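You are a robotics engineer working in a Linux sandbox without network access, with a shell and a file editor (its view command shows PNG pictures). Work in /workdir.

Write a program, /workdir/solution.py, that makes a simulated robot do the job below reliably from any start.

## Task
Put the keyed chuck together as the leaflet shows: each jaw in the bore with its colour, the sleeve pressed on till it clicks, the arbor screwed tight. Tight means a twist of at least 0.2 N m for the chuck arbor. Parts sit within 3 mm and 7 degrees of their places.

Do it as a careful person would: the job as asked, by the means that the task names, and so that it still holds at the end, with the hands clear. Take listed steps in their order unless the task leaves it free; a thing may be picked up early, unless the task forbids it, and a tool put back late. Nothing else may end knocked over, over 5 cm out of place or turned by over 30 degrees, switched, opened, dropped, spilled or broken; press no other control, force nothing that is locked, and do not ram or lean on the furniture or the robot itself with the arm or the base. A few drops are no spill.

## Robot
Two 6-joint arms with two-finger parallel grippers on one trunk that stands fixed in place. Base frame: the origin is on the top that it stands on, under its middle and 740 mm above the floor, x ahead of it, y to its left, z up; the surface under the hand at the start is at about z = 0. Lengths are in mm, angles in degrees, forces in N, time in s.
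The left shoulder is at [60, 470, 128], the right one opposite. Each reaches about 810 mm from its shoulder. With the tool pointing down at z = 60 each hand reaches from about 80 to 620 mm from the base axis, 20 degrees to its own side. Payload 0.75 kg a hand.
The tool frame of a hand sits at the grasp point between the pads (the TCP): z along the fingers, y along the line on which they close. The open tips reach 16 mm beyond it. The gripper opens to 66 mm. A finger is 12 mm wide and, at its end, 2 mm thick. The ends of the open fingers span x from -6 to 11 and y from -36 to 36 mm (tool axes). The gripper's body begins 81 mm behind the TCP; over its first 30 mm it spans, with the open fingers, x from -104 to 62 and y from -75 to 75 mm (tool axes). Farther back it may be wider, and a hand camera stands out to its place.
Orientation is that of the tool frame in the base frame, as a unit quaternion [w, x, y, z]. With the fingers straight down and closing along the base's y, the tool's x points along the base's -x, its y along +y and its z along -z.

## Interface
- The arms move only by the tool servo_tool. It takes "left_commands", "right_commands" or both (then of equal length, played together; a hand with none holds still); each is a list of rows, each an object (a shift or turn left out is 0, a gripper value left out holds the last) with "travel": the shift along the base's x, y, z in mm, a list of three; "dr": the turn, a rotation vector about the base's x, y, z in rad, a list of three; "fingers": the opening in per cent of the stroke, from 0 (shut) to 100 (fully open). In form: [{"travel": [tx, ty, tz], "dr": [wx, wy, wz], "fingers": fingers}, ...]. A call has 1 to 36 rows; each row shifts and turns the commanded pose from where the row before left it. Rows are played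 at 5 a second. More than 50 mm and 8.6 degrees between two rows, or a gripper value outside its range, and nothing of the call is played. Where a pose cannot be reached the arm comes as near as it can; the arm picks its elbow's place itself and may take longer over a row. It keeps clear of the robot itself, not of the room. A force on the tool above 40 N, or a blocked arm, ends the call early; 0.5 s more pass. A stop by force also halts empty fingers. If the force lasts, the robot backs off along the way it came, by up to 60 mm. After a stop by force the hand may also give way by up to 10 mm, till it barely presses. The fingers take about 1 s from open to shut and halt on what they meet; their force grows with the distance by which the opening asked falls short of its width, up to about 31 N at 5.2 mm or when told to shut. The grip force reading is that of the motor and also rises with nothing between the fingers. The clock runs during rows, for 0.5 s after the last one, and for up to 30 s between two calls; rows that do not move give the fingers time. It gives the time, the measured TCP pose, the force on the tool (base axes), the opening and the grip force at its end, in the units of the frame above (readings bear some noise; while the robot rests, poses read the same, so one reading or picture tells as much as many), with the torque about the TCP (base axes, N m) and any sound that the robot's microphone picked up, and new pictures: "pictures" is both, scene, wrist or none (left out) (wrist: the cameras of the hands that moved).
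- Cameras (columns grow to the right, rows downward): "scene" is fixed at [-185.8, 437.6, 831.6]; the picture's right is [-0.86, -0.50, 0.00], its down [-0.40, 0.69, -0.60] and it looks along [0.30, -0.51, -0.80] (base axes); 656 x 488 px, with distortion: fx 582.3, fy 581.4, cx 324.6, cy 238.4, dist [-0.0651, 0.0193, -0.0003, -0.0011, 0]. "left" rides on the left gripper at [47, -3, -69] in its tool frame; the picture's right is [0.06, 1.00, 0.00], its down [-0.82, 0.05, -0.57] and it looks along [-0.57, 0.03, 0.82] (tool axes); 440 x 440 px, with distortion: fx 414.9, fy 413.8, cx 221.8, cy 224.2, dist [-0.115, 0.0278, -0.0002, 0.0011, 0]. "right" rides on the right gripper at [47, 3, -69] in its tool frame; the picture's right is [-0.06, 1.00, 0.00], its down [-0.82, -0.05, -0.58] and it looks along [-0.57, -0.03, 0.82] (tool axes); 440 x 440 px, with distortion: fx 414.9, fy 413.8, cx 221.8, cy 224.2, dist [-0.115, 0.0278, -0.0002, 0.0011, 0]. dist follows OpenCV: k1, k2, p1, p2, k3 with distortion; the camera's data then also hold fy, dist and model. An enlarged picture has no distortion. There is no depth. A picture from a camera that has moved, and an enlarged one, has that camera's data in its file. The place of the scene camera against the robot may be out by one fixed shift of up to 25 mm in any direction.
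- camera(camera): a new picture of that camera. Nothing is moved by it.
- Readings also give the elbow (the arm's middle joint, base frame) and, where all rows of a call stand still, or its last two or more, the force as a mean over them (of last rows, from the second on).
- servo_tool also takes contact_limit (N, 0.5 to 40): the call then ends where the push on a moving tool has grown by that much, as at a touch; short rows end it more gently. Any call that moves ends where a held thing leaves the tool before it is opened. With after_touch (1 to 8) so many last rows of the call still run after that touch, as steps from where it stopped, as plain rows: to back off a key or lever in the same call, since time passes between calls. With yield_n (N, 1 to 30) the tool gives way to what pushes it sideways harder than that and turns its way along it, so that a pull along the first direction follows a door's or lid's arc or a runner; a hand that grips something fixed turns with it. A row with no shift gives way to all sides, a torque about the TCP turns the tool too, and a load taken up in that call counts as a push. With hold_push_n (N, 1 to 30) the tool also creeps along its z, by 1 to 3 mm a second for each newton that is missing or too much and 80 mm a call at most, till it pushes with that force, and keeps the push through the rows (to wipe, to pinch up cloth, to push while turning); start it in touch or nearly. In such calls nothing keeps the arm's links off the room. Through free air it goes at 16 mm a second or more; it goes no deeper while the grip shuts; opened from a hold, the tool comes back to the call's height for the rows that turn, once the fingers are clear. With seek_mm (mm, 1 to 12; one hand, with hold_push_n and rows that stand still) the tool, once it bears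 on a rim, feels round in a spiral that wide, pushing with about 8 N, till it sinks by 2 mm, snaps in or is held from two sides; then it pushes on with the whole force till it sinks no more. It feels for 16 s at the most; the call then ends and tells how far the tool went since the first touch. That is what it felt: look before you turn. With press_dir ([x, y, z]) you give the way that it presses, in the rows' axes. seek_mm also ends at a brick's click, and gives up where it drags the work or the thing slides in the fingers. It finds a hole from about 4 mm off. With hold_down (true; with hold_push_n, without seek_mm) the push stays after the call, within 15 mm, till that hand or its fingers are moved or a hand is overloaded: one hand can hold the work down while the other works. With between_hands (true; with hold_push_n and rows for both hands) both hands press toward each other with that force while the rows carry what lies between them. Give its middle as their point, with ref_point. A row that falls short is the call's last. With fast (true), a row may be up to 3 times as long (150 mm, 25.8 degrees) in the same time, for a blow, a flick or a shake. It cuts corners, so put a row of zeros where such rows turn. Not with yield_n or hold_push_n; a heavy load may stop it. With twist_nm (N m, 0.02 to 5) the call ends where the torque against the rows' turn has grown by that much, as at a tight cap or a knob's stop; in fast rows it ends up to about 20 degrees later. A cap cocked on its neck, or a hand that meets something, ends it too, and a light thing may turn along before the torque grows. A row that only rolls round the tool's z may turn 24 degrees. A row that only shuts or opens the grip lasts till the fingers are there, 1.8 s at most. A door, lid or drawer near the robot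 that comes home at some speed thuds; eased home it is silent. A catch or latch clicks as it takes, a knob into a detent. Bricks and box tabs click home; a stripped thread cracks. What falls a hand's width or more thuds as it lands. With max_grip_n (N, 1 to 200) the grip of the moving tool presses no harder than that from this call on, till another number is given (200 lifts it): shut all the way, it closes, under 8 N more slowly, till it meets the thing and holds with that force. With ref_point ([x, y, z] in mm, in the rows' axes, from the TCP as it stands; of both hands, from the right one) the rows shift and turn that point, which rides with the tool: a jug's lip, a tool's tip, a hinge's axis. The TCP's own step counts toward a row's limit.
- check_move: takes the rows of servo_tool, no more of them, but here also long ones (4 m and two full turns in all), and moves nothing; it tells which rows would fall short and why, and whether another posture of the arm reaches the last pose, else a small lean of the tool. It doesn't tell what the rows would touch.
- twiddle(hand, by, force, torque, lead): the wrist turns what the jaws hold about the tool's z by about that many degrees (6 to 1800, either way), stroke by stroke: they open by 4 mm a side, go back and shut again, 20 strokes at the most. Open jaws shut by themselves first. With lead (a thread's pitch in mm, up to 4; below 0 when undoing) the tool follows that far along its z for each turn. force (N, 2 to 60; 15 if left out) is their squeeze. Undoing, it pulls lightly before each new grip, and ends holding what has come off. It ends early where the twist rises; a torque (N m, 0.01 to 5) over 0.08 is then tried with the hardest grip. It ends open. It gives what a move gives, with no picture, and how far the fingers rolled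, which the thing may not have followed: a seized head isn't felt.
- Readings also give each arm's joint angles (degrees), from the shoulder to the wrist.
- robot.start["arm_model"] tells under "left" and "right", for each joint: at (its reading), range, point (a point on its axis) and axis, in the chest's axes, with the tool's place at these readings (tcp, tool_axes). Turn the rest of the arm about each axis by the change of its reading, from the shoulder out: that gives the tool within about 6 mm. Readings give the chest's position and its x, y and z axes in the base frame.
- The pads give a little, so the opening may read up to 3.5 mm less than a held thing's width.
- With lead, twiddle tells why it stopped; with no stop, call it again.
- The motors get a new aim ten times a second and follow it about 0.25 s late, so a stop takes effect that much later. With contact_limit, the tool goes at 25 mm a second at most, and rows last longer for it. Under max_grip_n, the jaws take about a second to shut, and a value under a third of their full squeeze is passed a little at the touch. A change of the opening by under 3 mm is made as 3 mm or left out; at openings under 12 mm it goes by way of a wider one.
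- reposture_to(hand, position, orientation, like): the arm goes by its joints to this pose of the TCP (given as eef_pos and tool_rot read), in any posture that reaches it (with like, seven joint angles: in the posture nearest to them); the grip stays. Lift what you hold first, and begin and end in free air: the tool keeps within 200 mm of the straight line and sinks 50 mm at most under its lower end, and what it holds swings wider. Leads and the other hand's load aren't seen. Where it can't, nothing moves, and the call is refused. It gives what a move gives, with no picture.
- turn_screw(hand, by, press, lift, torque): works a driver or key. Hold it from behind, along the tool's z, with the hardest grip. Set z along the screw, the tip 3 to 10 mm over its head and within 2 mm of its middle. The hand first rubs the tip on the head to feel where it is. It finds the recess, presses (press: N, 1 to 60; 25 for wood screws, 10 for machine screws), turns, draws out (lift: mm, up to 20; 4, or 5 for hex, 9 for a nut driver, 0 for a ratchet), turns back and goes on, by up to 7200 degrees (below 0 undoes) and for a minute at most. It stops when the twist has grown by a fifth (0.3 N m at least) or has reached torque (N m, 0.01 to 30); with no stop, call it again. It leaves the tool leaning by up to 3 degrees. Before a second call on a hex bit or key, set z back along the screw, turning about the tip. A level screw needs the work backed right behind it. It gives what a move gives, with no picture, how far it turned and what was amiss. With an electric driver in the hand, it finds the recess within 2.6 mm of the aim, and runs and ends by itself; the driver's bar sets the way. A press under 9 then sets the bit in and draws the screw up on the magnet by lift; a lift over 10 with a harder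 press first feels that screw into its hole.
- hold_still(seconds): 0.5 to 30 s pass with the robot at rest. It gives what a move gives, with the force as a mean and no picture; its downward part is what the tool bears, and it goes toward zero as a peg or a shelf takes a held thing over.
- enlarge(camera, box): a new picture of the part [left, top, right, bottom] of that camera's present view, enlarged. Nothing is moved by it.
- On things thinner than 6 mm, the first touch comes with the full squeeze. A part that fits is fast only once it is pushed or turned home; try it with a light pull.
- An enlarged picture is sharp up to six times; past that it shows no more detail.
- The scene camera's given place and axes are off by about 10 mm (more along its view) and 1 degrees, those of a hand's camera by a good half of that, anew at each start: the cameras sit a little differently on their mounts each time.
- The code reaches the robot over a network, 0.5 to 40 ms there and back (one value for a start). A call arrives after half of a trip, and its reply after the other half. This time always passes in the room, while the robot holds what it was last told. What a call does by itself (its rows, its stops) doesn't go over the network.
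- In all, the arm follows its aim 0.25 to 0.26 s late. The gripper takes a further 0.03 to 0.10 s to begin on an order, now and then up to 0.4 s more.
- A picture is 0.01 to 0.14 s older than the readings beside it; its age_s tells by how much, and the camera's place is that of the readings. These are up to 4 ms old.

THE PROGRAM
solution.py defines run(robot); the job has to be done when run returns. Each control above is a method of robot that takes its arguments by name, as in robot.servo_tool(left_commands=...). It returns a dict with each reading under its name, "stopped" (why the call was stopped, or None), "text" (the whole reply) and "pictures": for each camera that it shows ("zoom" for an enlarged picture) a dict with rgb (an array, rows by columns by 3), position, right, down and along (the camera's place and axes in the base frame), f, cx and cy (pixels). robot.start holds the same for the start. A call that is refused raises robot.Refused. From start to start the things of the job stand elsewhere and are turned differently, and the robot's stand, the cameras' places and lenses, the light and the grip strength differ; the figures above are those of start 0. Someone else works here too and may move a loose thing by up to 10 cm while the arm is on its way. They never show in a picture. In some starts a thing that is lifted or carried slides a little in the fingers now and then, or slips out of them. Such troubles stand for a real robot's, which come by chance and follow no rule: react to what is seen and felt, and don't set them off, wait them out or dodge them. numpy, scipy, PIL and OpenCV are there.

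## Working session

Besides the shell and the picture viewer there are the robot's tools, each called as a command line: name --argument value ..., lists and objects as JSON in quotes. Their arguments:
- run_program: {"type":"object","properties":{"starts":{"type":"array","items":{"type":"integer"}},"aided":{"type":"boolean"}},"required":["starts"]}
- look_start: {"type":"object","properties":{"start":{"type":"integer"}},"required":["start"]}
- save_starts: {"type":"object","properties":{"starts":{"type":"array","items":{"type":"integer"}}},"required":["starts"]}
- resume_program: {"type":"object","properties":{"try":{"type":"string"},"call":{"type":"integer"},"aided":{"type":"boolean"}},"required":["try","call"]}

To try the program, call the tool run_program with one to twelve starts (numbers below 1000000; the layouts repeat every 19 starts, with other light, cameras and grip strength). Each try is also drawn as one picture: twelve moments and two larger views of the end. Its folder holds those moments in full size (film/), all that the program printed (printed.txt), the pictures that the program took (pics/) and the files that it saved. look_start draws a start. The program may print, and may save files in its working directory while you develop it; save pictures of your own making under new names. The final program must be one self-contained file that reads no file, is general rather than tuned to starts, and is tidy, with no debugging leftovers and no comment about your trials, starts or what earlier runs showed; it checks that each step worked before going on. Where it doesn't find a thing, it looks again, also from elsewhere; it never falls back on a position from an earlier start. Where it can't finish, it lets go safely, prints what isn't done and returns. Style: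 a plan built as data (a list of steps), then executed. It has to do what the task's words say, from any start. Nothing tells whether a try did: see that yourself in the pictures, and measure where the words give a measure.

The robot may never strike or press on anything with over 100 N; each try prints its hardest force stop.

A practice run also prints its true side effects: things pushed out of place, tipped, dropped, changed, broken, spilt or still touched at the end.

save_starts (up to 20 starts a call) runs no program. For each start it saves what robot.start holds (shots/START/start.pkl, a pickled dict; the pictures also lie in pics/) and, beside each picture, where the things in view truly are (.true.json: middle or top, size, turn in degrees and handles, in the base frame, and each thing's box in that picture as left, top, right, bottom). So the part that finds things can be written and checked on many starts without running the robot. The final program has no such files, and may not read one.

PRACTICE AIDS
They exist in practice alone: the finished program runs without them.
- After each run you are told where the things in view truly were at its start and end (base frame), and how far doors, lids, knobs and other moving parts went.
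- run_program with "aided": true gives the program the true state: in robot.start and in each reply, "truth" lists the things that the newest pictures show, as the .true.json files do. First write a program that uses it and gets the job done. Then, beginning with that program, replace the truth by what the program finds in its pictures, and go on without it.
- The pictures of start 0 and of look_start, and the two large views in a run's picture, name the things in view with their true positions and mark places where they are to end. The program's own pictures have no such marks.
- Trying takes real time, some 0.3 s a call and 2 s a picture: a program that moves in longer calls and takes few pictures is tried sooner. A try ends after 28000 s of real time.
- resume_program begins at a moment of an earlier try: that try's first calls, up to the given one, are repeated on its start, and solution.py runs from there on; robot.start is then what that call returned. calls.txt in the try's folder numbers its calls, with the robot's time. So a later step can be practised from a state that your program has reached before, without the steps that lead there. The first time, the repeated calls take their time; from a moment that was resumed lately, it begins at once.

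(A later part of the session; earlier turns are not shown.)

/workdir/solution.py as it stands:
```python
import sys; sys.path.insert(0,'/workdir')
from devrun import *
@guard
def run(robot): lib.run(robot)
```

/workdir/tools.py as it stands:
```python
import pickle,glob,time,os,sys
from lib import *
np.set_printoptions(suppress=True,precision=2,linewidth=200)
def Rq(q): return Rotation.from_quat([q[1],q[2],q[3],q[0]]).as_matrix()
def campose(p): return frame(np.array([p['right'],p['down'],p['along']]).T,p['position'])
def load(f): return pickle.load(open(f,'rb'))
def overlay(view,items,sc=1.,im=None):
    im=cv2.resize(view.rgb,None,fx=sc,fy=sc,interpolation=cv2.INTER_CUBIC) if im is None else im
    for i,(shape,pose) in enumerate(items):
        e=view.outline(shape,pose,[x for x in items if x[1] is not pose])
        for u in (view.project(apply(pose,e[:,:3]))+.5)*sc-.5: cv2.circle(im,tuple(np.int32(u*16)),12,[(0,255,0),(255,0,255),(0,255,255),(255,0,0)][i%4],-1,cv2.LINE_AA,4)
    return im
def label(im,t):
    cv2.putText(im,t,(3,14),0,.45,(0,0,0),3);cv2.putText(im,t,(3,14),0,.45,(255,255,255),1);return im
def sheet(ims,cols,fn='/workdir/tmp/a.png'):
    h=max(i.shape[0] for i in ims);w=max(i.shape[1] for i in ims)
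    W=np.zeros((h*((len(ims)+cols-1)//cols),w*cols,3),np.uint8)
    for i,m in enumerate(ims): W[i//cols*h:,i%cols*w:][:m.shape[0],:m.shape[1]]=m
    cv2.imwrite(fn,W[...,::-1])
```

```bash
cd /workdir; cat src/c_vision.py; cat an25.py an25b.py
```

```text
# ---------------------------------------------------------------- pictures


def sample(image, uv):
    uv = np.asarray(uv, np.float32)
    flat = uv.reshape(-1, uv.shape[-2], 2)
    out = cv2.remap(image, flat[..., 0], flat[..., 1], cv2.INTER_LINEAR, borderMode=cv2.BORDER_REPLICATE)
    return out.reshape(uv.shape[:-1] + image.shape[2:])


def ramp(value, low, high):
    return np.clip((value - low) / (high - low), 0, 1)


def facing(tone, blur):
    """For eight directions, how clearly an edge lies across it within about `blur` pixels."""
    tone = cv2.GaussianBlur(tone, (0, 0), max(.5, blur / 4))
    gx, gy = (cv2.Sobel(tone, -1, *order) / 8 for order in ((1, 0), (0, 1)))
    xx, xy, yy = (gx * gx).sum(2), (gx * gy).sum(2), (gy * gy).sum(2)
    slopes = [np.sqrt(np.abs(xx * c * c + 2 * xy * c * s + yy * s * s))
              for c, s in np.float32([(np.cos(a), np.sin(a)) for a in np.arange(8) * np.pi / 8])]
    disc, maps = cv2.getStructuringElement(cv2.MORPH_ELLIPSE, (2 * int(blur / 2) + 1,) * 2), []
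    for k, across in enumerate(slopes):
        clear = np.clip((across - 1.5 * slopes[k - 4] - .004) / (across + .02), 0, 1)
        maps.append(cv2.GaussianBlur(cv2.dilate(clear, disc), (0, 0), max(.4, blur / 3)))
    return np.array(maps) - .7 * np.mean(maps, 0)


def direction_bins(normal):
    return np.int32(np.round(np.arctan2(normal[..., 1], normal[..., 0]) / (np.pi / 8))) % 8


class View:
    """One picture with its lens, the camera's pose, and the (shape, pose) pairs that the hand puts in front of it."""

    def __init__(self, picture, pose):
        self.rgb, self.pose, self.covers = np.asarray(picture['rgb']), pose, []
        self.size = np.array(self.rgb.shape[1::-1])
        self.focal = np.array([picture['f'], picture.get('fy', picture['f'])])
        self.centre = np.array([picture['cx'], picture['cy']])
        self.dist = np.array(picture.get('dist', [0] * 5), float)
        self.tone = cv2.GaussianBlur(np.log(self.rgb.astype(np.float32) + 25), (0, 0), .7)

    def paints(self):
        """For each paint, how much each pixel looks like it (up to 1; below 0 for a wrong colour)."""
        red, green, blue = self.tone.transpose(2, 0, 1)
        warm, gold = red - green, green - blue
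        plain = (np.abs(warm) < .12) & (np.abs(gold + .03) < .14) & (self.rgb.max(2) < 245) & (green > 4.5)
        warm, gold = (chroma - np.float32(np.median(np.r_[chroma[plain], np.zeros(2000)])) for chroma in (warm, gold))
        hues = {'red': ramp(warm - np.abs(gold), .1, .28), 'yellow': ramp(gold - 1.2 * np.abs(warm - .05), .28, .48),
                'blue': ramp(-warm - gold, .2, .36) * ramp(blue, 4.4, 4.7)}
        return {**{name: 2 * hue - sum(hues.values()) for name, hue in hues.items()},
                'grey': ramp(np.abs(warm + gold - .05), .38, .24), 'dark': ramp(green, 4.9, 4.5)}

    def facing(self):
        return facing(self.tone, 3)

    def finger_edges(self):
        fingers, grip = self.covers[0]
        return self.project(apply(grip, fingers.curves[:, :3]))

    def project(self, points):
        points = (points - self.pose[:3, 3]) @ self.pose[:3, :3]
        x = np.clip(points[..., :2] / np.maximum(points[..., 2:], 1), -1.5, 1.5)
        k1, k2, p1, p2, _ = self.dist
        a, b = x[..., :1], x[..., 1:]
        r2 = a * a + b * b
        x = x * (1 + k1 * r2 + k2 * r2 ** 2) + np.concatenate(
            [2 * p1 * a * b + p2 * (r2 + 2 * a * a), p1 * (r2 + 2 * b * b) + 2 * p2 * a * b], -1)
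        return x * self.focal + self.centre

    def ray(self, uv):
        x = cv2.undistortPoints(np.reshape((uv - self.centre) / self.focal, (1, 1, 2)), np.eye(3), self.dist)
        return self.pose[:3, :3] @ unit(np.r_[x.ravel(), 1])

    def at_height(self, uv, z):
        way = self.ray(uv)
        return self.pose[:3, 3] + way * (z - self.pose[2, 3]) / min(way[2], -.05)

    def blobs(self, paint, least, most):
        count, _, stats, centres = cv2.connectedComponentsWithStats(np.uint8(self.paints[paint] > .5))
        return [centres[k] for k in range(1, count) if least <= stats[k, cv2.CC_STAT_AREA] <= most]

    def holds(self, uv, margin=3):
        return ((uv > margin) & (uv < self.size - 1 - margin)).all(-1)

    def shows(self, points, covers):
        seen = self.holds(self.project(points)) & (points[:, 2] > -3)
        for shape, pose in [*covers, *self.covers]:
            back = inv(pose)
            seen[seen] = ~shape.hides(apply(back, points[seen]), apply(back, self.pose[:3, 3]))
        return seen

    def outline(self, shape, pose, covers=()):
        """The shape's edges that this picture should show; covers are (shape, pose) pairs that may hide it."""
        edges = shape.edges(apply(inv(pose), self.pose[:3, 3]))
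        return edges[self.shows(apply(pose, edges[:, :3]), [(shape, pose), *covers])]

    def normals(self, edges, pose):
        edges = placed(pose, edges)
        uv = self.project(edges[:, :3])
        along = unit(self.project(edges[:, :3] + .01 * edges[:, 3:]) - uv)
        return uv, np.c_[-along[:, 1], along[:, 0]]

    def nearest_edges(self, uv, normal, reach):
        """Offset along each normal to the likeliest edge within reach pixels, and that edge's contrast."""
        steps = np.arange(-reach - 1, reach + 1.01, .5)
        grid = uv[:, None] + normal[:, None] * steps[:, None]
        along = np.c_[normal[:, 1], -normal[:, 0]][:, None]
        tone = sum(sample(self.tone, grid + k * along) for k in (-2, -1, 0, 1, 2)) / 5
        slope = norm(tone[:, 2:] - tone[:, :-2], axis=2)
        a, b, c, steps = slope[:, :-2], slope[:, 1:-1], slope[:, 2:], steps[2:-2]
        merit = np.sqrt(np.minimum(b, .4)) * (b >= a) * (b >= c) * np.exp(-1.5 * (steps / reach) ** 2)
        best = np.arange(len(uv)), merit.argmax(1)
        fine = .25 * (a[best] - c[best]) / np.minimum(a[best] - 2 * b[best] + c[best], -1e-6)
        return steps[best[1]] + np.clip(fine, -.5, .5), b[best] * (merit[best] > 0)

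    def pull(self, edges, pose, reach):
        """Normal equations for the step (in the shape's frame) that lays its edges on the picture's."""
        if len(edges) < 4:
            return np.zeros((6, 6)), np.zeros(6)
        uv, normal = self.normals(edges, pose)
        offset, contrast = self.nearest_edges(uv, normal, reach)
        points = apply(pose, edges[:, :3])
        slope = np.stack([((self.project(points + .01 * axis) - uv) * normal).sum(1) / .01 for axis in pose[:3, :3].T], 1)
        jacobian = np.c_[np.cross(edges[:, :3], slope), slope]
        weight = ramp(contrast, .02, .06) / (1 + (3 * offset / reach) ** 2) / reach ** 2
        return jacobian.T * weight @ jacobian, jacobian.T * weight @ offset

    def slide(self, shape, pose, pixels, covers=(), scales=(1,)):
        """The pose, shifted across and along the view, whose edges fit best."""
        edges, eye = self.outline(shape, pose, covers), self.pose[:3, 3]
        maps = np.pad(self.facing, ((0, 0), (pixels,) * 2, (pixels,) * 2))
        sight, best = apply(pose, shape.middle) - eye, (0, pose)
        for scale in scales:
            trial = shift(sight * (scale - 1)) @ pose
            uv, normal = self.normals(edges, trial)
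            inside = self.holds(uv, 0)
            score = np.zeros((2 * pixels + 1,) * 2, np.float32)
            for (u, v), k in zip(np.int32(uv[inside] + .5), direction_bins(normal[inside])):
                score += maps[k, v:v + 2 * pixels + 1, u:u + 2 * pixels + 1]
            if score.max() > best[0]:
                move = np.array(np.unravel_index(score.argmax(), score.shape))[::-1] - pixels
                way, level = self.ray(self.project(eye + sight) + move), self.pose[:3, 2]
                best = score.max(), shift((way * (sight @ level) / (way @ level) - sight) * scale) @ trial
        return best[1]

    def agreement(self, edges, pose):
        """For each edge, how well the picture shows it just there and in that direction (0 to 1)."""
        if not len(edges):
            return np.zeros(0)
        uv, normal = self.normals(edges, pose)
        offset, contrast = self.nearest_edges(uv, normal, 3)
        there, along = uv + normal * offset[:, None], np.c_[normal[:, 1], -normal[:, 0]]
        across, lengthwise = (norm(sample(self.tone, there + way) - sample(self.tone, there - way), axis=1) for way in (normal, along))
        return ramp(contrast, .02, .05) * np.exp(-(offset / 1.4) ** 2) * ramp(lengthwise / (across + 1e-6), 1, .4)

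    def painted(self, shape, pose, covers=()):
        """For each visible point of the skin, how well it has its paint."""
        marks = [np.zeros(0)]
        for paint, points in shape.skin.items():
            points = apply(pose, points)
            points = points[self.shows(points, [(shape, pose), *covers])]
            if len(points):
                marks.append(sample(self.paints[paint], self.project(points)))
        return np.concatenate(marks)


Match = collections.namedtuple('Match', 'pose share paint count information')


def stiffness(shape, pose, spread, axes=np.eye(3)):
    """The weight matrix of a doubt (degrees, mm; one or three of each, along the axes) about a shape's middle."""
    carry = np.kron(np.eye(2), axes.T @ pose[:3, :3]) @ np.block([[np.eye(3), np.zeros((3, 3))], [np.cross(shape.middle, np.eye(3)), np.eye(3)]])
    return carry.T / np.r_[np.radians(spread[0]) * np.ones(3), spread[1] * np.ones(3)] ** 2 @ carry


def fit(views, shape, pose, spread, covers=(), reaches=(8, 5, 3, 2), axes=np.eye(3), slop=(.15, .5), guess=None):
    """Lays a shape's edges on those of the pictures, each of which may be off by the slop.

    The Match tells the share of the visible edges and of the paint that the pictures bear out.
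    """
    prior, tie, believed = stiffness(shape, pose, spread, axes), stiffness(shape, pose, slop), pose
    pose, own = pose if guess is None else guess, np.zeros((len(views), 6))
    for i, reach in enumerate(reaches):
        if i % 2 == 0:
            outlines = [view.outline(shape, pose, covers) for view in views]
        for _ in range(3):
            terms = [view.pull(edges, pose @ motion(step), reach) for view, edges, step in zip(views, outlines, own)]
            terms = [(h, g + h @ step, inv(h + tie)) for (h, g), step in zip(terms, own)]
            common = np.linalg.solve(prior + sum(tie @ soft @ h for h, _, soft in terms),
                                     sum(tie @ soft @ g for _, g, soft in terms) - prior @ step_of(inv(believed) @ pose))
            pose, own = pose @ motion(common), [soft @ (g - h @ common) for h, g, soft in terms]
    marks = np.concatenate([view.agreement(edges, pose @ motion(step)) for view, edges, step in zip(views, outlines, own)])
    paint = np.concatenate([view.painted(shape, pose @ motion(step), covers) for view, step in zip(views, own)])
    return Match(pose, marks.sum() / (len(marks) + 4), (paint.sum() + .5) / (len(paint) + 1), len(marks), sum(h for h, _, _ in terms))


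class Chart:
    """The edges and paints of several pictures from above, drawn level by level on a grid over the table.

    The edges of `known` things are left out.
    """
    BORDER, LEVEL = 60, 3

    def __init__(self, views, box, cell, known=()):
        self.views, self.cell, self.levels = views, cell, {}
        self.grid = np.stack(np.meshgrid(np.arange(box[0], box[1], cell), np.arange(box[2], box[3], cell)), -1)
        self.clear, self.kept = [], np.ones(self.grid.shape[:2], np.float32)
        for view in views:
            pixels = lattice(*[np.arange(2, view.size[0], 8)] * 2)[:, ::-1]
            far = view.pose[:3, 3] + 150 * unit(np.c_[(pixels - view.centre) / view.focal, np.ones(len(pixels))]) @ view.pose[:3, :3].T
            hidden = np.zeros(len(far), bool)
            for shape, pose in view.covers:
                hidden |= shape.hides(apply(inv(pose), far), apply(inv(pose), view.pose[:3, 3]))
            hidden = cv2.dilate(np.float32(hidden).reshape(int(np.sqrt(len(far))), -1), np.ones((3, 3)))
            clear = cv2.resize(1 - hidden, tuple(view.size))
            for shape, pose in known:
                points = apply(pose, shape.curves[:, :3])
                for top, foot in zip(*(np.int32(view.project(points - drop * Z)) for drop in (0, 9))):
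                    cv2.line(clear, tuple(top), tuple(foot), 0, 8)
            self.clear.append(clear)

    def level(self, index):
        if index not in self.levels:
            points = np.dstack([self.grid, np.full(self.grid.shape[:2], index * self.LEVEL)])
            total, count = 0, 0
            for view, clear in zip(self.views, self.clear):
                uv = view.project(points)
                seen = sample(clear, uv) * view.holds(uv)
                maps = [*facing(sample(view.tone, uv), 2), *(sample(paint, uv) for paint in view.paints.values())]
                total, count = total + np.array(maps) * seen, count + seen
            self.levels[index] = np.pad(np.float32(total / (count + .25)) * self.kept, ((0, 0), (self.BORDER,) * 2, (self.BORDER,) * 2))
        return self.levels[index]

    def forget(self, points):
        """Blanks the chart around some points."""
        for u, v in np.int32((points[:, :2] - self.grid[0, 0]) / self.cell):
            cv2.circle(self.kept, (int(u), int(v)), int(6 / self.cell), 0, -1)
        for level in self.levels.values():
            level *= np.pad(self.kept, self.BORDER)

    def score(self, shape, pose):
        """How well the shape fits at each cell, with its middle there and its turn and height as in the pose."""
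        pose = shift(*-apply(pose, shape.middle)[:2], 0) @ pose
        eye, (rows, columns) = apply(inv(pose), 350 * Z), self.grid.shape[:2]
        edges = np.vstack([shape.edges(eye), shape.grain])
        edges = placed(pose, edges[~shape.hides(edges[:, :3], eye)])
        edges = edges[np.abs(edges[:, 5]) < .85]
        edges = edges[::1 + len(edges) // 110]
        bins = direction_bins(np.c_[-edges[:, 4], edges[:, 3]])
        weights = (np.abs(wrap(bins[:, None] - bins, 8)) < 1.5).sum(1) ** -.7
        layers = [(edges[:, :3], bins, weights / weights.sum() * len(edges) / (len(edges) + 15))]
        for paint, points in shape.skin.items():
            points = apply(pose, points[~shape.hides(points, eye)])
            weight = (.15 if paint in ('grey', 'dark') else .5) / (len(points) + 1)
            layers.append((points, itertools.repeat(8 + list(self.views[0].paints).index(paint)), itertools.repeat(weight)))
        score = np.zeros((rows, columns), np.float32)
        for points, channels, weights in layers:
            for (u, v, k), channel, weight in zip(np.int32(np.round(points / (self.cell, self.cell, self.LEVEL))), channels, weights):
                score += float(weight) * self.level(k)[channel, self.BORDER + v:, self.BORDER + u:][:rows, :columns]
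        return score

    def peaks(self, shape, groups, places, each, allowed=True):
        """The best places for a shape that may lie in any of the poses, shifted over the table.

        For each place, it lists one pose from each of the groups that fit best there.
        """
        scores = [np.array([self.score(shape, pose) * allowed for pose in poses], np.float16) for poses in groups]
        best, found = np.max([score.max(0) for score in scores], 0), []
        while len(found) < places and best.max() > 0:
            distance, guesses = norm(self.grid - self.grid.reshape(-1, 2)[best.argmax()], axis=2), []
            for poses, score in zip(groups, scores):
                near = score[:, distance < 14]
                k, cell = np.unravel_index(near.argmax(), near.shape)
                guesses.append((near.max(), shift(*self.grid[distance < 14][cell] - apply(poses[k], shape.middle)[:2], 0) @ poses[k]))
            found.append([pose for _, pose in sorted(guesses, key=lambda guess: -guess[0])[:each]])
            best[distance < 24] = 0
        return found
from tools import *
D=load('tmp/nut.pkl');rng=np.random.default_rng(0);J=jaw_shape('red')
ENDS=np.vstack([placed(turn(Z,s*88.4),polygon([(19.4,0,0),(24.5,0,0),(24.5,0,8.3),(23.6,0,10),(21.9,0,10)],.7)) for s in(1,-1)])
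def yaw_scores(vs,pose,covers,yaws):
    out=[]
    for a in yaws:
        p=pose@turn(Z,a);s=0
        for v in vs:
            e=ENDS[v.shows(apply(p,ENDS[:,:3]),[(HALF,p),*covers(a)])]
            if len(e): s+=(v.agreement(e,p)-.2).sum()
        out.append(s)
    return np.array(out)
E1,E2,E3=[],[],[]
for d in D:
    vs=[]
    for pic,pose,grip,width in d['v']:
        v=View(pic,pose);v.covers=[(fingers_shape(width),grip)];vs.append(v)
    B=d['body'];cov=[(BODY,B)]+[(J,p) for p in d['jaws']];P=[B@p for p in d['tp']];F=[];line_=''
    for k in(0,1):
        g=P[k]@shift(*rng.normal(0,.8,2),0)@turn(Z,rng.normal(0,2))
        ms=[fit(vs,HALF,g@o,((.2,.2,4),(2.5,2.5,.15)),cov+[(HALF,P[1-k])],(5,3,2)) for o in [shift(x,y,0) for x,y in lattice((-1.5,1.5),(-1.5,1.5))]]
        F.append(max(ms,key=quality).pose)
    off=[inv(P[k])@F[k] for k in(0,1)];E1+=[heading(o[:3,0]) for o in off]
    rel=(F[0]-F[1]-P[0]+P[1])[:3,3]@P[0][:3,:3];E3.append(rel[:2])
    yaws=np.arange(-14,14.1,1);G=[F[k]@turn(Z,-heading(off[k][:3,0])) for k in(0,1)]
    S=[yaw_scores(vs,G[k],lambda a:cov+[(HALF,G[1-k]@turn(Z,a))],yaws) for k in(0,1)];T=S[0]+S[1]
    E2.append(yaws[T.argmax()]);rival=T[np.abs(yaws-E2[-1])>3].max()
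    print(d['run'],d['ns'],'gape',((P[0]-P[1])[:3,3]@P[0][:3,:3])[:2].round(1),'err',rel[:2].round(1),'fit',np.round(E1[-2:]),'scan',[int(yaws[s.argmax()]) for s in S],E2[-1],T.max().round(),rival.round())
print(np.std(E1),np.std(E2),np.mean(E3,0),np.std(E3,0))
from tools import *
D=load('tmp/nut2.pkl');rng=np.random.default_rng(0);J=jaw_shape('red')
ENDS=np.vstack([placed(turn(Z,s*88.4),polygon([(19.4,0,0),(24.5,0,0),(24.5,0,8.3),(23.6,0,10),(21.9,0,10)],.7)) for s in(1,-1)])
def yaw_scores(vs,pose,covers,yaws):
    out=[]
    for a in yaws:
        p=pose@turn(Z,a);s=0
        for v in vs:
            e=ENDS[v.shows(apply(p,ENDS[:,:3]),[(HALF,p),*covers(a)])]
            if len(e): s+=(v.agreement(e,p)-.2).sum()
        out.append(s)
    return np.array(out)
E1,E2,E3=[],[],[]
for d in D:
    vs=[]
    for pic,pose,grip,width in d['v']:
        v=View(pic,pose);v.covers=[(fingers_shape(width),grip)];vs.append(v)
    B=d['body'];cov=[(BODY,B)]+[(J,p) for p in d['jaws']];P=[B@p for p in d['tp']];F=[];line_=''
    for k in(0,1):
        g=P[k]@shift(*rng.normal(0,.8,2),0)@turn(Z,rng.normal(0,2))
        ms=[fit(vs,HALF,g@o,((.2,.2,4),(2.5,2.5,.15)),cov+[(HALF,P[1-k])],(5,3,2)) for o in [shift(x,y,0) for x,y in lattice((-1.5,1.5),(-1.5,1.5))]]
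        F.append(max(ms,key=quality).pose)
    off=[inv(P[k])@F[k] for k in(0,1)];E1+=[heading(o[:3,0]) for o in off]
    rel=(F[0]-F[1]-P[0]+P[1])[:3,3]@P[0][:3,:3];E3.append(rel[:2])
    yaws=np.arange(-14,14.1,1);G=[F[k]@turn(Z,-heading(off[k][:3,0])) for k in(0,1)]
    S=[yaw_scores(vs,G[k],lambda a:cov+[(HALF,G[1-k]@turn(Z,a))],yaws) for k in(0,1)];T=S[0]+S[1]
    E2.append(yaws[T.argmax()]);rival=T[np.abs(yaws-E2[-1])>3].max()
    print(d['run'],d['ns'],angle(vs[0].pose[:3,2],-Z).round(),'gape',((P[0]-P[1])[:3,3]@P[0][:3,:3])[:2].round(1),'err',rel[:2].round(1),'fit',np.round(E1[-2:]),'scan',[int(yaws[s.argmax()]) for s in S],E2[-1],T.max().round(),rival.round())
print(np.std(E1),np.std(E2),np.mean(E3,0),np.std(E3,0))
```

```bash
cd /workdir; cat src/b_shapes.py; cat src/e_find.py; cat build.py s o ed.py
```

```text
# ---------------------------------------------------------------- shapes
# An edge is a row of six numbers: a point and the direction of the edge there.


def circle(radius, z, centre=(0, 0), span=360, pitch=2.2):
    count = max(12, int(np.radians(span) * radius / pitch))
    a = np.radians((np.arange(count) + .5) / count * span - span / 2)
    return np.c_[centre[0] + radius * np.cos(a), centre[1] + radius * np.sin(a), 0 * a + z, -np.sin(a), np.cos(a), 0 * a]


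def line(a, b, pitch=2.2):
    a, b = np.array(a, float), np.array(b, float)
    count = max(2, int(norm(b - a) / pitch))
    return np.c_[a + (np.arange(count)[:, None] + .5) / count * (b - a), np.tile(unit(b - a), (count, 1))]


def polygon(corners, pitch=2.2):
    return np.vstack([line(corners[i - 1], corners[i], pitch) for i in range(len(corners))])


def rectangle(x0, x1, y0, y1, z, pitch=2.2):
    return polygon([(x0, y0, z), (x1, y0, z), (x1, y1, z), (x0, y1, z)], pitch)


def lattice(*ranges):
    return np.stack(np.meshgrid(*ranges, indexing='ij'), -1).reshape(-1, len(ranges))


def rings(*spots, span=360, pitch=3):
    """Points on circles given as (radius, z)."""
    return np.vstack([circle(r, z, span=span, pitch=pitch)[:, :3] for r, z in spots])


def placed(pose, edges):
    return np.c_[apply(pose, edges[:, :3]), edges[:, 3:] @ pose[:3, :3].T]


class Lathe:
    """A solid turned about z from a closed (radius, z) profile; with `cut`, only its part at x > cut."""

    def __init__(self, profile, cut=None):
        self.profile, self.cut = np.array(profile, float), cut
        self.low = np.array([0, self.profile[:, 1].min()]) - 12
        mask = np.zeros(np.int32((self.profile.max(0) + 12 - self.low) * 10)[::-1], np.uint8)
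        for side in (1, -1):
            cv2.fillPoly(mask, [np.int32(np.round((self.profile * (side, 1) - self.low) * 10))], 1)
        self.field = (cv2.distanceTransform(1 - mask, cv2.DIST_L2, 5) - cv2.distanceTransform(mask, cv2.DIST_L2, 5)) / 10

    def distance(self, p):
        r, z = (np.hypot(p[..., 0], p[..., 1]) - self.low[0]) * 10 + .5, (p[..., 2] - self.low[1]) * 10 + .5
        i, j = np.clip(z, 0, len(self.field) - 1), np.minimum(r, self.field.shape[1] - 1)
        d, beyond = self.field[i.astype(int), j.astype(int)], np.hypot(z - i, r - j) / 10
        d = np.where(beyond > 0, np.maximum(d, beyond + 12), d)
        return d if self.cut is None else np.maximum(d, self.cut - p[..., 0])

    def points(self):
        rim = np.vstack([line((*a, 0), (*b, 0), 4)[:, :2] for a, b in zip(self.profile, np.roll(self.profile, 1, 0)) if a[0] + b[0]])
        spots = [spot for spot in np.r_[self.profile, rim[::2]] if spot[0] > 0]
        return rings(*spots, span=360 if self.cut is None else 184, pitch=4)


class Block:
    def __init__(self, x0, x1, y0, y1, z0, z1):
        self.low, self.high = np.array([x0, y0, z0], float), np.array([x1, y1, z1], float)

    def distance(self, p):
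        d = np.maximum(self.low - p, p - self.high)
        return norm(np.maximum(d, 0), axis=-1) + np.minimum(d.max(-1), 0)

    def points(self, pitch=18):
        points = lattice(*(np.linspace(a, b, 2 + int((b - a) / pitch)) for a, b in zip(self.low, self.high)))
        return points[self.distance(points) > -.01]


class Wedge:
    """A convex solid from faces given as (outward normal, point)."""

    def __init__(self, faces):
        self.normals = unit(np.array([normal for normal, _ in faces], float))
        self.levels = (self.normals * [point for _, point in faces]).sum(1)

    def distance(self, p):
        return (p @ self.normals.T - self.levels).max(-1)


class Shape:
    """Edges to be matched in pictures, round walls that give outlines, and solids that hide and collide.

    `skin` lists points by their paint; `grain` holds edges that are there in kind but not in a known place.
    """

    def __init__(self, curves, walls, solids, middle, reach, skin=None, grain=()):
        self.curves, self.grain = np.vstack([np.zeros((0, 6)), *curves]), np.vstack([np.zeros((0, 6)), *grain])
        self.walls, self.solids, self.skin = walls, solids, skin or {}
        self.middle, self.reach = np.array(middle, float), reach
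        self.round = isinstance(solids[0], Lathe) and solids[0].cut is None and len(solids) == 1

    def points(self):
        return np.vstack([solid.points() for solid in self.solids])

    def distance(self, points):
        return np.min([solid.distance(points) for solid in self.solids], axis=0)

    def edges(self, eye):
        found = [self.curves]
        for r0, z0, r1, z1 in self.walls:
            facing = (r0 + (r1 - r0) / (z1 - z0) * (eye[2] - z0)) / (np.hypot(*eye[:2]) + 1e-9)
            for side in (1, -1) if abs(facing) < 1 else ():
                a = np.arctan2(eye[1], eye[0]) + side * np.arccos(facing)
                c, s = np.cos(a), np.sin(a)
                if self.solids[0].cut is None or c > .03:
                    found.append(line((r0 * c, r0 * s, z0), (r1 * c, r1 * s, z1), 1.4))
        return np.vstack(found)

    def hides(self, points, eye):
        """Which of the points (own frame) cannot be seen from the eye."""
        way = unit(eye - points)
        along = ((self.middle - points) * way).sum(1)
        half = np.sqrt(np.maximum(self.reach ** 2 - norm(self.middle - points, axis=1) ** 2 + along ** 2, 0))
        t, end = np.maximum(along - half, .4), np.minimum(along + half, norm(eye - points, axis=1))
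        hidden = np.zeros(len(points), bool)
        live = np.flatnonzero((half > 0) & (t < end))
        while len(live):
            d = self.distance(points[live] + way[live] * t[live, None])
            hidden[live[d < -.25]] = True
            t[live] += np.maximum(d + .25, np.clip(t[live] / 25, .5, 2))
            live = live[(d >= -.25) & (t[live] < end[live])]
        return hidden


# The chuck body's frame: the origin on the table under its axis, the red bore towards +y.
STAND_TOP, FLANGE, COLLAR, SHOULDER, SPIGOT = 19.85, 56.8, 62.0, 95.85, 100.5
BORE_RADIUS, BORE_LEAN, DOT_RADIUS = 13.65, 13.5, 39.1
PITCH = 1
BORES = {'red': 90, 'yellow': 210, 'blue': 330}


def body_shape():
    curves = [rectangle(-54, 54, -49.1, 49.1, STAND_TOP, 4), circle(24.35, COLLAR), circle(27.45, FLANGE), circle(27.45, 54.1, pitch=4),
              circle(11.93, SHOULDER), circle(7.86, SPIGOT, pitch=1.6), circle(5.1, SPIGOT, pitch=1.2)]
    skin = {}
    for colour, azimuth in BORES.items():
        marks = [circle(5.5, STAND_TOP, (DOT_RADIUS, 0), pitch=1.2), rectangle(19.8, 24.2, -3.2, 3.2, COLLAR, 1.2),
                 circle(4.96, COLLAR, (BORE_RADIUS, 0))]
        curves += [placed(turn(Z, azimuth), mark) for mark in marks]
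        skin[colour] = apply(turn(Z, azimuth), rings((3, STAND_TOP)) + X * DOT_RADIUS)
    profile = [(0, 19), (24.9, 19), (24.9, 45), (19.6, 45), (19.6, 54.1), (27.45, 54.1), (27.45, FLANGE), (24.35, FLANGE),
               (24.35, COLLAR), (7.6, COLLAR), (11.93, 79.6), (11.93, SHOULDER), (7.86, SHOULDER), (7.86, SPIGOT), (0, SPIGOT)]
    walls = [(11.93, 79.6, 11.93, SHOULDER), (7.6, COLLAR, 11.93, 79.6), (24.9, STAND_TOP, 24.9, 45)]
    solids = [Lathe(profile), Block(-54, 54, -49.1, 49.1, -10, STAND_TOP), Block(-4, 4, -33, -24, 27, 36)]
    return Shape(curves, walls, solids, (0, 0, 25), 80, skin)


def jaw_shape(colour):
    curves = [circle(4.62, 54, pitch=.9), circle(4.62, 39, pitch=1.1), circle(4.7, 23.8, pitch=1.4), circle(4.6, 8, pitch=1.4)]
    walls = [(4.62, 38.7, 4.62, 54), (4.55, 9, 4.55, 38.7), (1.8, 1, 4.5, 8)]
    solid = Lathe([(0, 0), (1.5, 0), (4.5, 8), (4.5, 54), (0, 54)])
    skin = {colour: rings((2, 54), (4.5, 51), (4.5, 47), (4.5, 42)), 'grey': rings((4.5, 34), (4.5, 28))}
    return Shape(curves, walls, [solid], (0, 0, 27), 28, skin)


def half_shape():
    profile, span = [(19.4, 0), (24.5, 0), (24.5, 8.3), (23.6, 10), (21.9, 10)], 176.8
    curves = [circle(r, z, span=span, pitch=pitch) for (r, z), pitch in zip(profile, (1.8, 1.8, 2.5, 3.5, 1.8))]
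    curves += [placed(turn(Z, side * span / 2), polygon([(r, 0, z) for r, z in profile], 1)) for side in (1, -1)]
    skin = {'yellow': rings((22.7, 10), (22, 0), (24.5, 4), (20.6, 4.8), span=170, pitch=4)}
    return Shape(curves, [(24.5, 0, 24.5, 8.3)], [Lathe(profile, .6)], (12.5, 0, 5), 28, skin)


def sleeve_shape():
    curves = [circle(27.2, 37.9, pitch=3), circle(26.25, 39, pitch=3), circle(12.4, 39, pitch=1.5), circle(27.2, 0, pitch=6),
              circle(24.9, 0, pitch=6)]
    solid = Lathe([(24.9, 0), (27.3, 0), (27.3, 37.9), (26.25, 39), (12.4, 39), (12.4, 36), (24.9, 36)])
    skin = {'grey': rings((16, 39), (23, 39), pitch=8), 'dark': rings((27.3, 12), (27.3, 26), pitch=10)}
    return Shape(curves, [(27.4, 5, 27.4, 37)], [solid], (0, 0, 19.5), 34, skin)


def ring_shape():
    curves = [circle(16, 4.6, pitch=1.5), circle(16, .4, pitch=1.5), circle(9.1, 5), circle(8.3, 4.2), circle(9.1, 0), circle(8.3, .8)]
    solid = Lathe([(9.1, 0), (15.6, 0), (16, .4), (16, 4.6), (15.6, 5), (9.1, 5), (8.3, 4.2), (8.3, .8)])
    return Shape(curves, [(16, .4, 16, 4.6)], [solid], (0, 0, 2.5), 17, {'yellow': rings((12.5, 5), (12.5, 0), (16, 2.5), pitch=4)})


def arbor_shape():
    curves = [circle(13, 14, pitch=1.6), circle(13, 30, pitch=1.6), circle(5.6, 66, pitch=1.2), circle(4.3, 0, pitch=1.6),
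              circle(6, 30)]
    walls = [(4.8, 1, 4.8, 14), (13, 14, 13, 30), (6, 30, 6, 65.5)]
    solid = Lathe([(0, 0), (4, 0), (4.8, 1), (4.8, 14), (13, 14), (13, 30), (6, 30), (6, 65.5), (5.5, 66), (0, 66)])
    grain = [line(point, point + 12 * Z, 3) for point in rings((13, 16), pitch=4)]
    skin = {'grey': rings((13, 18), (13, 26), (6, 40), (6, 58), (9.5, 30), pitch=6)}
    return Shape(curves, walls, [solid], (0, 0, 33), 35, skin, grain)


def board_shape(fitting, holes, peg=()):
    x0, x1, y0, y1, _, top = fitting
    curves = [rectangle(-95, 95, -95, 87, 9, 6), rectangle(-95, 95, 87, 95, 25, 6), rectangle(x0, x1, y0, y1, top, 4)]
    solids = [Block(-95, 95, -95, 95, -20, 9), Block(-95, 95, 87, 95, 0, 25), Block(*fitting), *peg]
    return Shape(curves + [circle(5.2, top, hole) for hole in holes], [], solids, (0, 0, 9), 140)


def leaflet_shape():
    foot, knee = np.array([(-210, -96, 0), (210, -96, 0)]), 60 * np.array([0, .577, 1])
    solid = Wedge([((0, -1, .577), foot[0]), (-X, -255 * X), (X, 255 * X), (Z, 265 * Z), (Y, 97 * Y), (-Z, foot[0])])
    return Shape([line(*foot, 5), *(line(end, end + knee, 5) for end in foot)], [], [solid], (0, -96, 0), 400)


def finger_corners(width, depth, side):
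    """The four corners of a finger's cross-section at a depth behind its tip."""
    inner, outer = width / 2 + .07 * depth, width / 2 + min(.25 + .376 * depth, 24)
    return np.array([(x, side * y, TIP - depth) for x in (-5.2 - .287 * depth, 5.2 + .228 * depth) for y in (inner, outer)])


def fingers_shape(width):
    curves, solids = [], []
    for side in (1, -1):
        near, middle, far = (finger_corners(width, depth, side) for depth in (0, 30, 50))
        curves += [line(near[0], near[2], .8), line(near[0], far[0], 1.5), line(near[3], middle[3], 1.5)]
        solids.append(Wedge([(Z, near[0]), (-Z, -70 * Z), ((-1, 0, .287), near[0] - .3 * X), ((1, 0, .228), near[2] + .3 * X),
                             ((0, -side, -.07), near[0] - .3 * side * Y), ((0, side, .376), near[1] + .8 * side * Y)]))
    return Shape(curves, [], solids, (0, 0, 0), 95)


@functools.cache
def hand_points(width):
    """Points on the fingers, and on the bulk behind them, in the grip's frame."""
    fingers = []
    for side, depth in itertools.product((1, -1), (0, 3, 6, 10, 14, 19, 25, 32, 40, 50, 62, 75)):
        corners = finger_corners(width, depth, side) + np.outer([0, 1, 0, 1], side * Y) * max(0, 1.5 - depth / 4)
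        fingers += [corners[:2] + share * (corners[2:] - corners[:2]) for share in np.linspace(0, 1, 3 + depth // 16)]
    bulk = [Block(-32, 30, -77, 77, -112, -72), Block(30, 66, -14, 14, -95, -62), Block(-110, -32, -30, 30, -150, -98),
            Block(-38, 38, -38, 38, -230, -112)]
    return np.vstack(fingers), np.vstack([block.points(24) for block in bulk])


TIP = 16
BODY, HALF, SLEEVE, RING, ARBOR = body_shape(), half_shape(), sleeve_shape(), ring_shape(), arbor_shape()
LEAFLET = leaflet_shape()
JAW_BOARD = board_shape((-70, 70, 30, 60, 0, 31), [])
SLEEVE_BOARD = board_shape((-5, 25, 30, 60, 0, 25), [(10, 45)], [Block(40, 56, -48, -32, 0, 16.5), Block(43, 53, -45, -35, 0, 22)])


# ---------------------------------------------------------------- finding things in pictures


def quality(match):
    return match.share * (.55 + .45 * match.paint)


def find_fingers(pictures, mount, width):
    """The camera's pose in the frame of the grip, from pictures that all show the same empty fingers."""
    view = View({**pictures[0], 'rgb': np.max([picture['rgb'] for picture in pictures], 0)}, mount)
    fingers = fingers_shape(width)
    pose = view.slide(fingers, np.eye(4), 110, scales=np.arange(.7, 1.35, .012))
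    match = fit([view], fingers, shift(pose[:3, 3]), (.7, 8), reaches=(8, 6, 4, 3, 2, 2), slop=(.001, .001))
    return inv(match.pose) @ mount, match.share


def find_body(view, covers=lambda pose: ()):
    """The chuck body, from any two of the coloured marks on its stand and collar."""
    marks = [(colour, apply(turn(Z, azimuth), radius * X), view.at_height(blob, z) - z * Z)
             for colour, azimuth in BORES.items() for radius, z in ((DOT_RADIUS, STAND_TOP), (22.4, COLLAR))
             for blob in view.blobs(colour, 15, 2500)]
    guesses = []
    for (one, a, seen_a), (other, b, seen_b) in itertools.combinations(marks, 2):
        if one != other and abs(norm(seen_a - seen_b) / norm(a - b) - 1) < .17:
            middle = (seen_a + seen_b) / 2
            middle += (middle + 30 * Z - view.pose[:3, 3]) * (norm(a - b) / norm(seen_a - seen_b) - 1)
            pose = shift(middle) @ turn(Z, heading(seen_b - seen_a) - heading(b - a)) @ shift(-(a + b) / 2)
            guesses.append(fit([view], BODY, pose, (5, 12), covers(pose), (8, 5)))
    guesses = [fit([view], BODY, guess.pose, (5, 12), covers(guess.pose), (10, 7, 5, 3, 2, 2))
               for guess in sorted(guesses, key=quality)[-3:]]
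    return max(guesses, key=quality, default=None)


def distinct(view, edges, pose):
    """The edges' pixels and normals, with weights that count edges only once where they crowd or run along a finger."""
    uv, normal = view.normals(edges, pose)
    crowd = np.exp(-np.sum((uv[:, None] - np.r_[uv, view.finger_edges]) ** 2, axis=2) / 12)
    return uv, normal, 1 / crowd.sum(1)


def evidence(view, shape, hold):
    """How much of a picture speaks for a part being held in this way, less how much speaks against it."""
    pose = view.grip @ hold
    edges, paint = view.outline(shape, pose), view.painted(shape, pose)
    return distinct(view, edges, pose)[2] @ (view.agreement(edges, pose) - .3) + (paint - .6).sum() / 4 if len(edges) else 0


def fit_hold(view, shape, hold, guess=None, spread=((1.5, 4, 1.5), (1.5, 1, 1))):
    match = fit([view], shape, view.grip @ hold, spread, reaches=(6, 4, 3, 2), axes=view.grip[:3, :3], slop=(.01, .05),
                guess=None if guess is None else view.grip @ guess)
    return inv(view.grip) @ match.pose


def find_hold(view, shape, hold, site):
    """The likeliest pose of a held part that may have slid, or pivoted about its site, between the flat pads."""
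    slides, guesses = lattice(np.arange(-14, 14.1, .7), [0], np.arange(-4, 4.)), []
    for pitch, depth in lattice(range(-36, 37, 4), (-4, 4, 12, 20)):
        trial = shift(0, 0, depth) @ turn(Y, pitch, apply(hold, site)) @ hold
        edges = view.outline(shape, view.grip @ trial)
        if len(edges):
            _, normal, weights = distinct(view, edges, view.grip @ trial)
            uv = view.project(apply(view.grip, apply(trial, edges[:, :3]) + slides[:, None]))
            u, v = np.int32(np.clip(uv + .5, 0, view.size - 1)).T
            score = weights @ (view.facing[direction_bins(normal)[:, None], v, u] - .12)
            guesses.append((score.max(), shift(slides[score.argmax()]) @ trial))
    guesses.sort(key=lambda guess: -guess[0])
    holds = [fit_hold(view, shape, guess, spread=((.3, 6, .3), (3, .5, 3))) for _, guess in guesses[:12]]
    return fit_hold(view, shape, max([hold, *holds], key=functools.partial(evidence, view, shape)))


def find_flat(views, shape, box, covers, yaws=range(0, 360, 3)):
    """A large thing that stands flat on the table."""
    poses = sum(Chart(views, box, 2 + shape.reach / 200).peaks(shape, [[turn(Z, yaw) for yaw in yaws[k::4]] for k in range(4)], 3, 3), [])
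    return max((fit(views, shape, pose, ((1, 1, 3), 5), covers, slop=(.7, 3)) for pose in poses), key=quality)


def resting(shape, up, floor=0):
    """The pose in which the shape's own direction `up` points up and its lowest point is on the floor."""
    pose = align(unit(np.array(up, float)), Z)
    return shift(0, 0, floor - apply(pose, shape.points)[:, 2].min()) @ pose


def leaning(tilt, azimuth=0):
    return apply(turn(Z, azimuth) @ turn(Y, tilt), Z)


def ways_to_lie(shape, ways, step):
    """All poses to be searched: each (up, floor) at each turn about the vertical."""
    return [[turn(Z, yaw) @ pose for yaw in range(0, 1 if shape.round and abs(pose[2, 2]) > .999 else 360, step)]
            for pose in (resting(shape, up, floor) for up, floor in ways)]


def find_part(chart, shape, groups, covers, merit, places, each, allowed=True):
    """Matches for a part at different places, the best first."""
    matches = []
    for guesses in chart.peaks(shape, groups, places, each, allowed):
        middle = apply(guesses[0], shape.middle)
        around = middle + lattice(*[(-14, 14)] * 2, [0])
        views = sorted(chart.views, key=lambda view: norm(view.pose[:3, 3] - middle) - 50 * view.shows(around, []).sum())[:4]
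        rough = sorted((fit(views, shape, pose, (12, 5), covers, (5, 3)) for pose in guesses), key=merit, reverse=True)
        matches.append(max((fit(views, shape, match.pose, (12, 5), covers, (4, 3, 2, 2)) for match in rough[:1 + each // 3]), key=merit))
    return sorted(matches, key=merit, reverse=True)


def rests(kind, floors):
    """The ways in which a kind of part comes to rest, as (up, floor)."""
    level, propped = {
        'jaw': ((0, 78, 90, 102), [(leaning(tilt), 0) for tilt in (64, 116)]),
        'half': ((0, 90, 180, 270), [(leaning(tilt, azimuth), 0) for tilt in (20, 38, 160) for azimuth in range(0, 360, 60)]),
        'sleeve': ((0, 90, 180), [(leaning(16), 0)]),
        'ring': ((0, 18), [(Z, 17)]),
        'arbor': ((0, 30, 60, 79, 90, 104), []),
    }[kind]
    return [(leaning(tilt), floor) for tilt in level for floor in floors] + propped


FLOORS = (0, 9, 20)
import glob,sys
src=''.join(open(f).read() for f in sorted(glob.glob('/workdir/src/[a-z]_*.py')))
open('/workdir/lib.py','w').write(src)
if len(sys.argv)>1: open('/workdir/solution.py','w').write(src)
#!/bin/bash
# s RUN : key lines
for d in runs/$1*; do echo "== $d"; grep -n "${2:-STEP\|TROUBLE\|MOVE\|ASTRAY\|!!\|orbit\|nut yaw\|pressed\|screwed\|slide_in\|end real\|Error}" $d/out.txt | cut -c1-${W:-200}; done
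#!/bin/bash
# o [run prefix] : log without routine body fits
d=$(ls -d runs/${1:-*}* | tail -1); echo $d; grep -v 'fit see_body.*sh0.[5-9]\|fit find_board' $d/out.txt | cut -c1-${W:-220}
def sub(f,a,b,n=1):
    f=f if '/' in f or not f[1]=='_' else '/workdir/src/'+f
    s=open(f).read();assert s.count(a)>=1,(f,'missing',a[:80]);assert n==0 or s.count(a)==n,(f,s.count(a),a[:80]);open(f,'w').write(s.replace(a,b))
def between(f,a,b,new):
    f=f if '/' in f or not f[1]=='_' else '/workdir/src/'+f
    s=open(f).read();i=s.index(a);j=s.index(b,i+1) if b else len(s);open(f,'w').write(s[:i]+new+s[j:])
```

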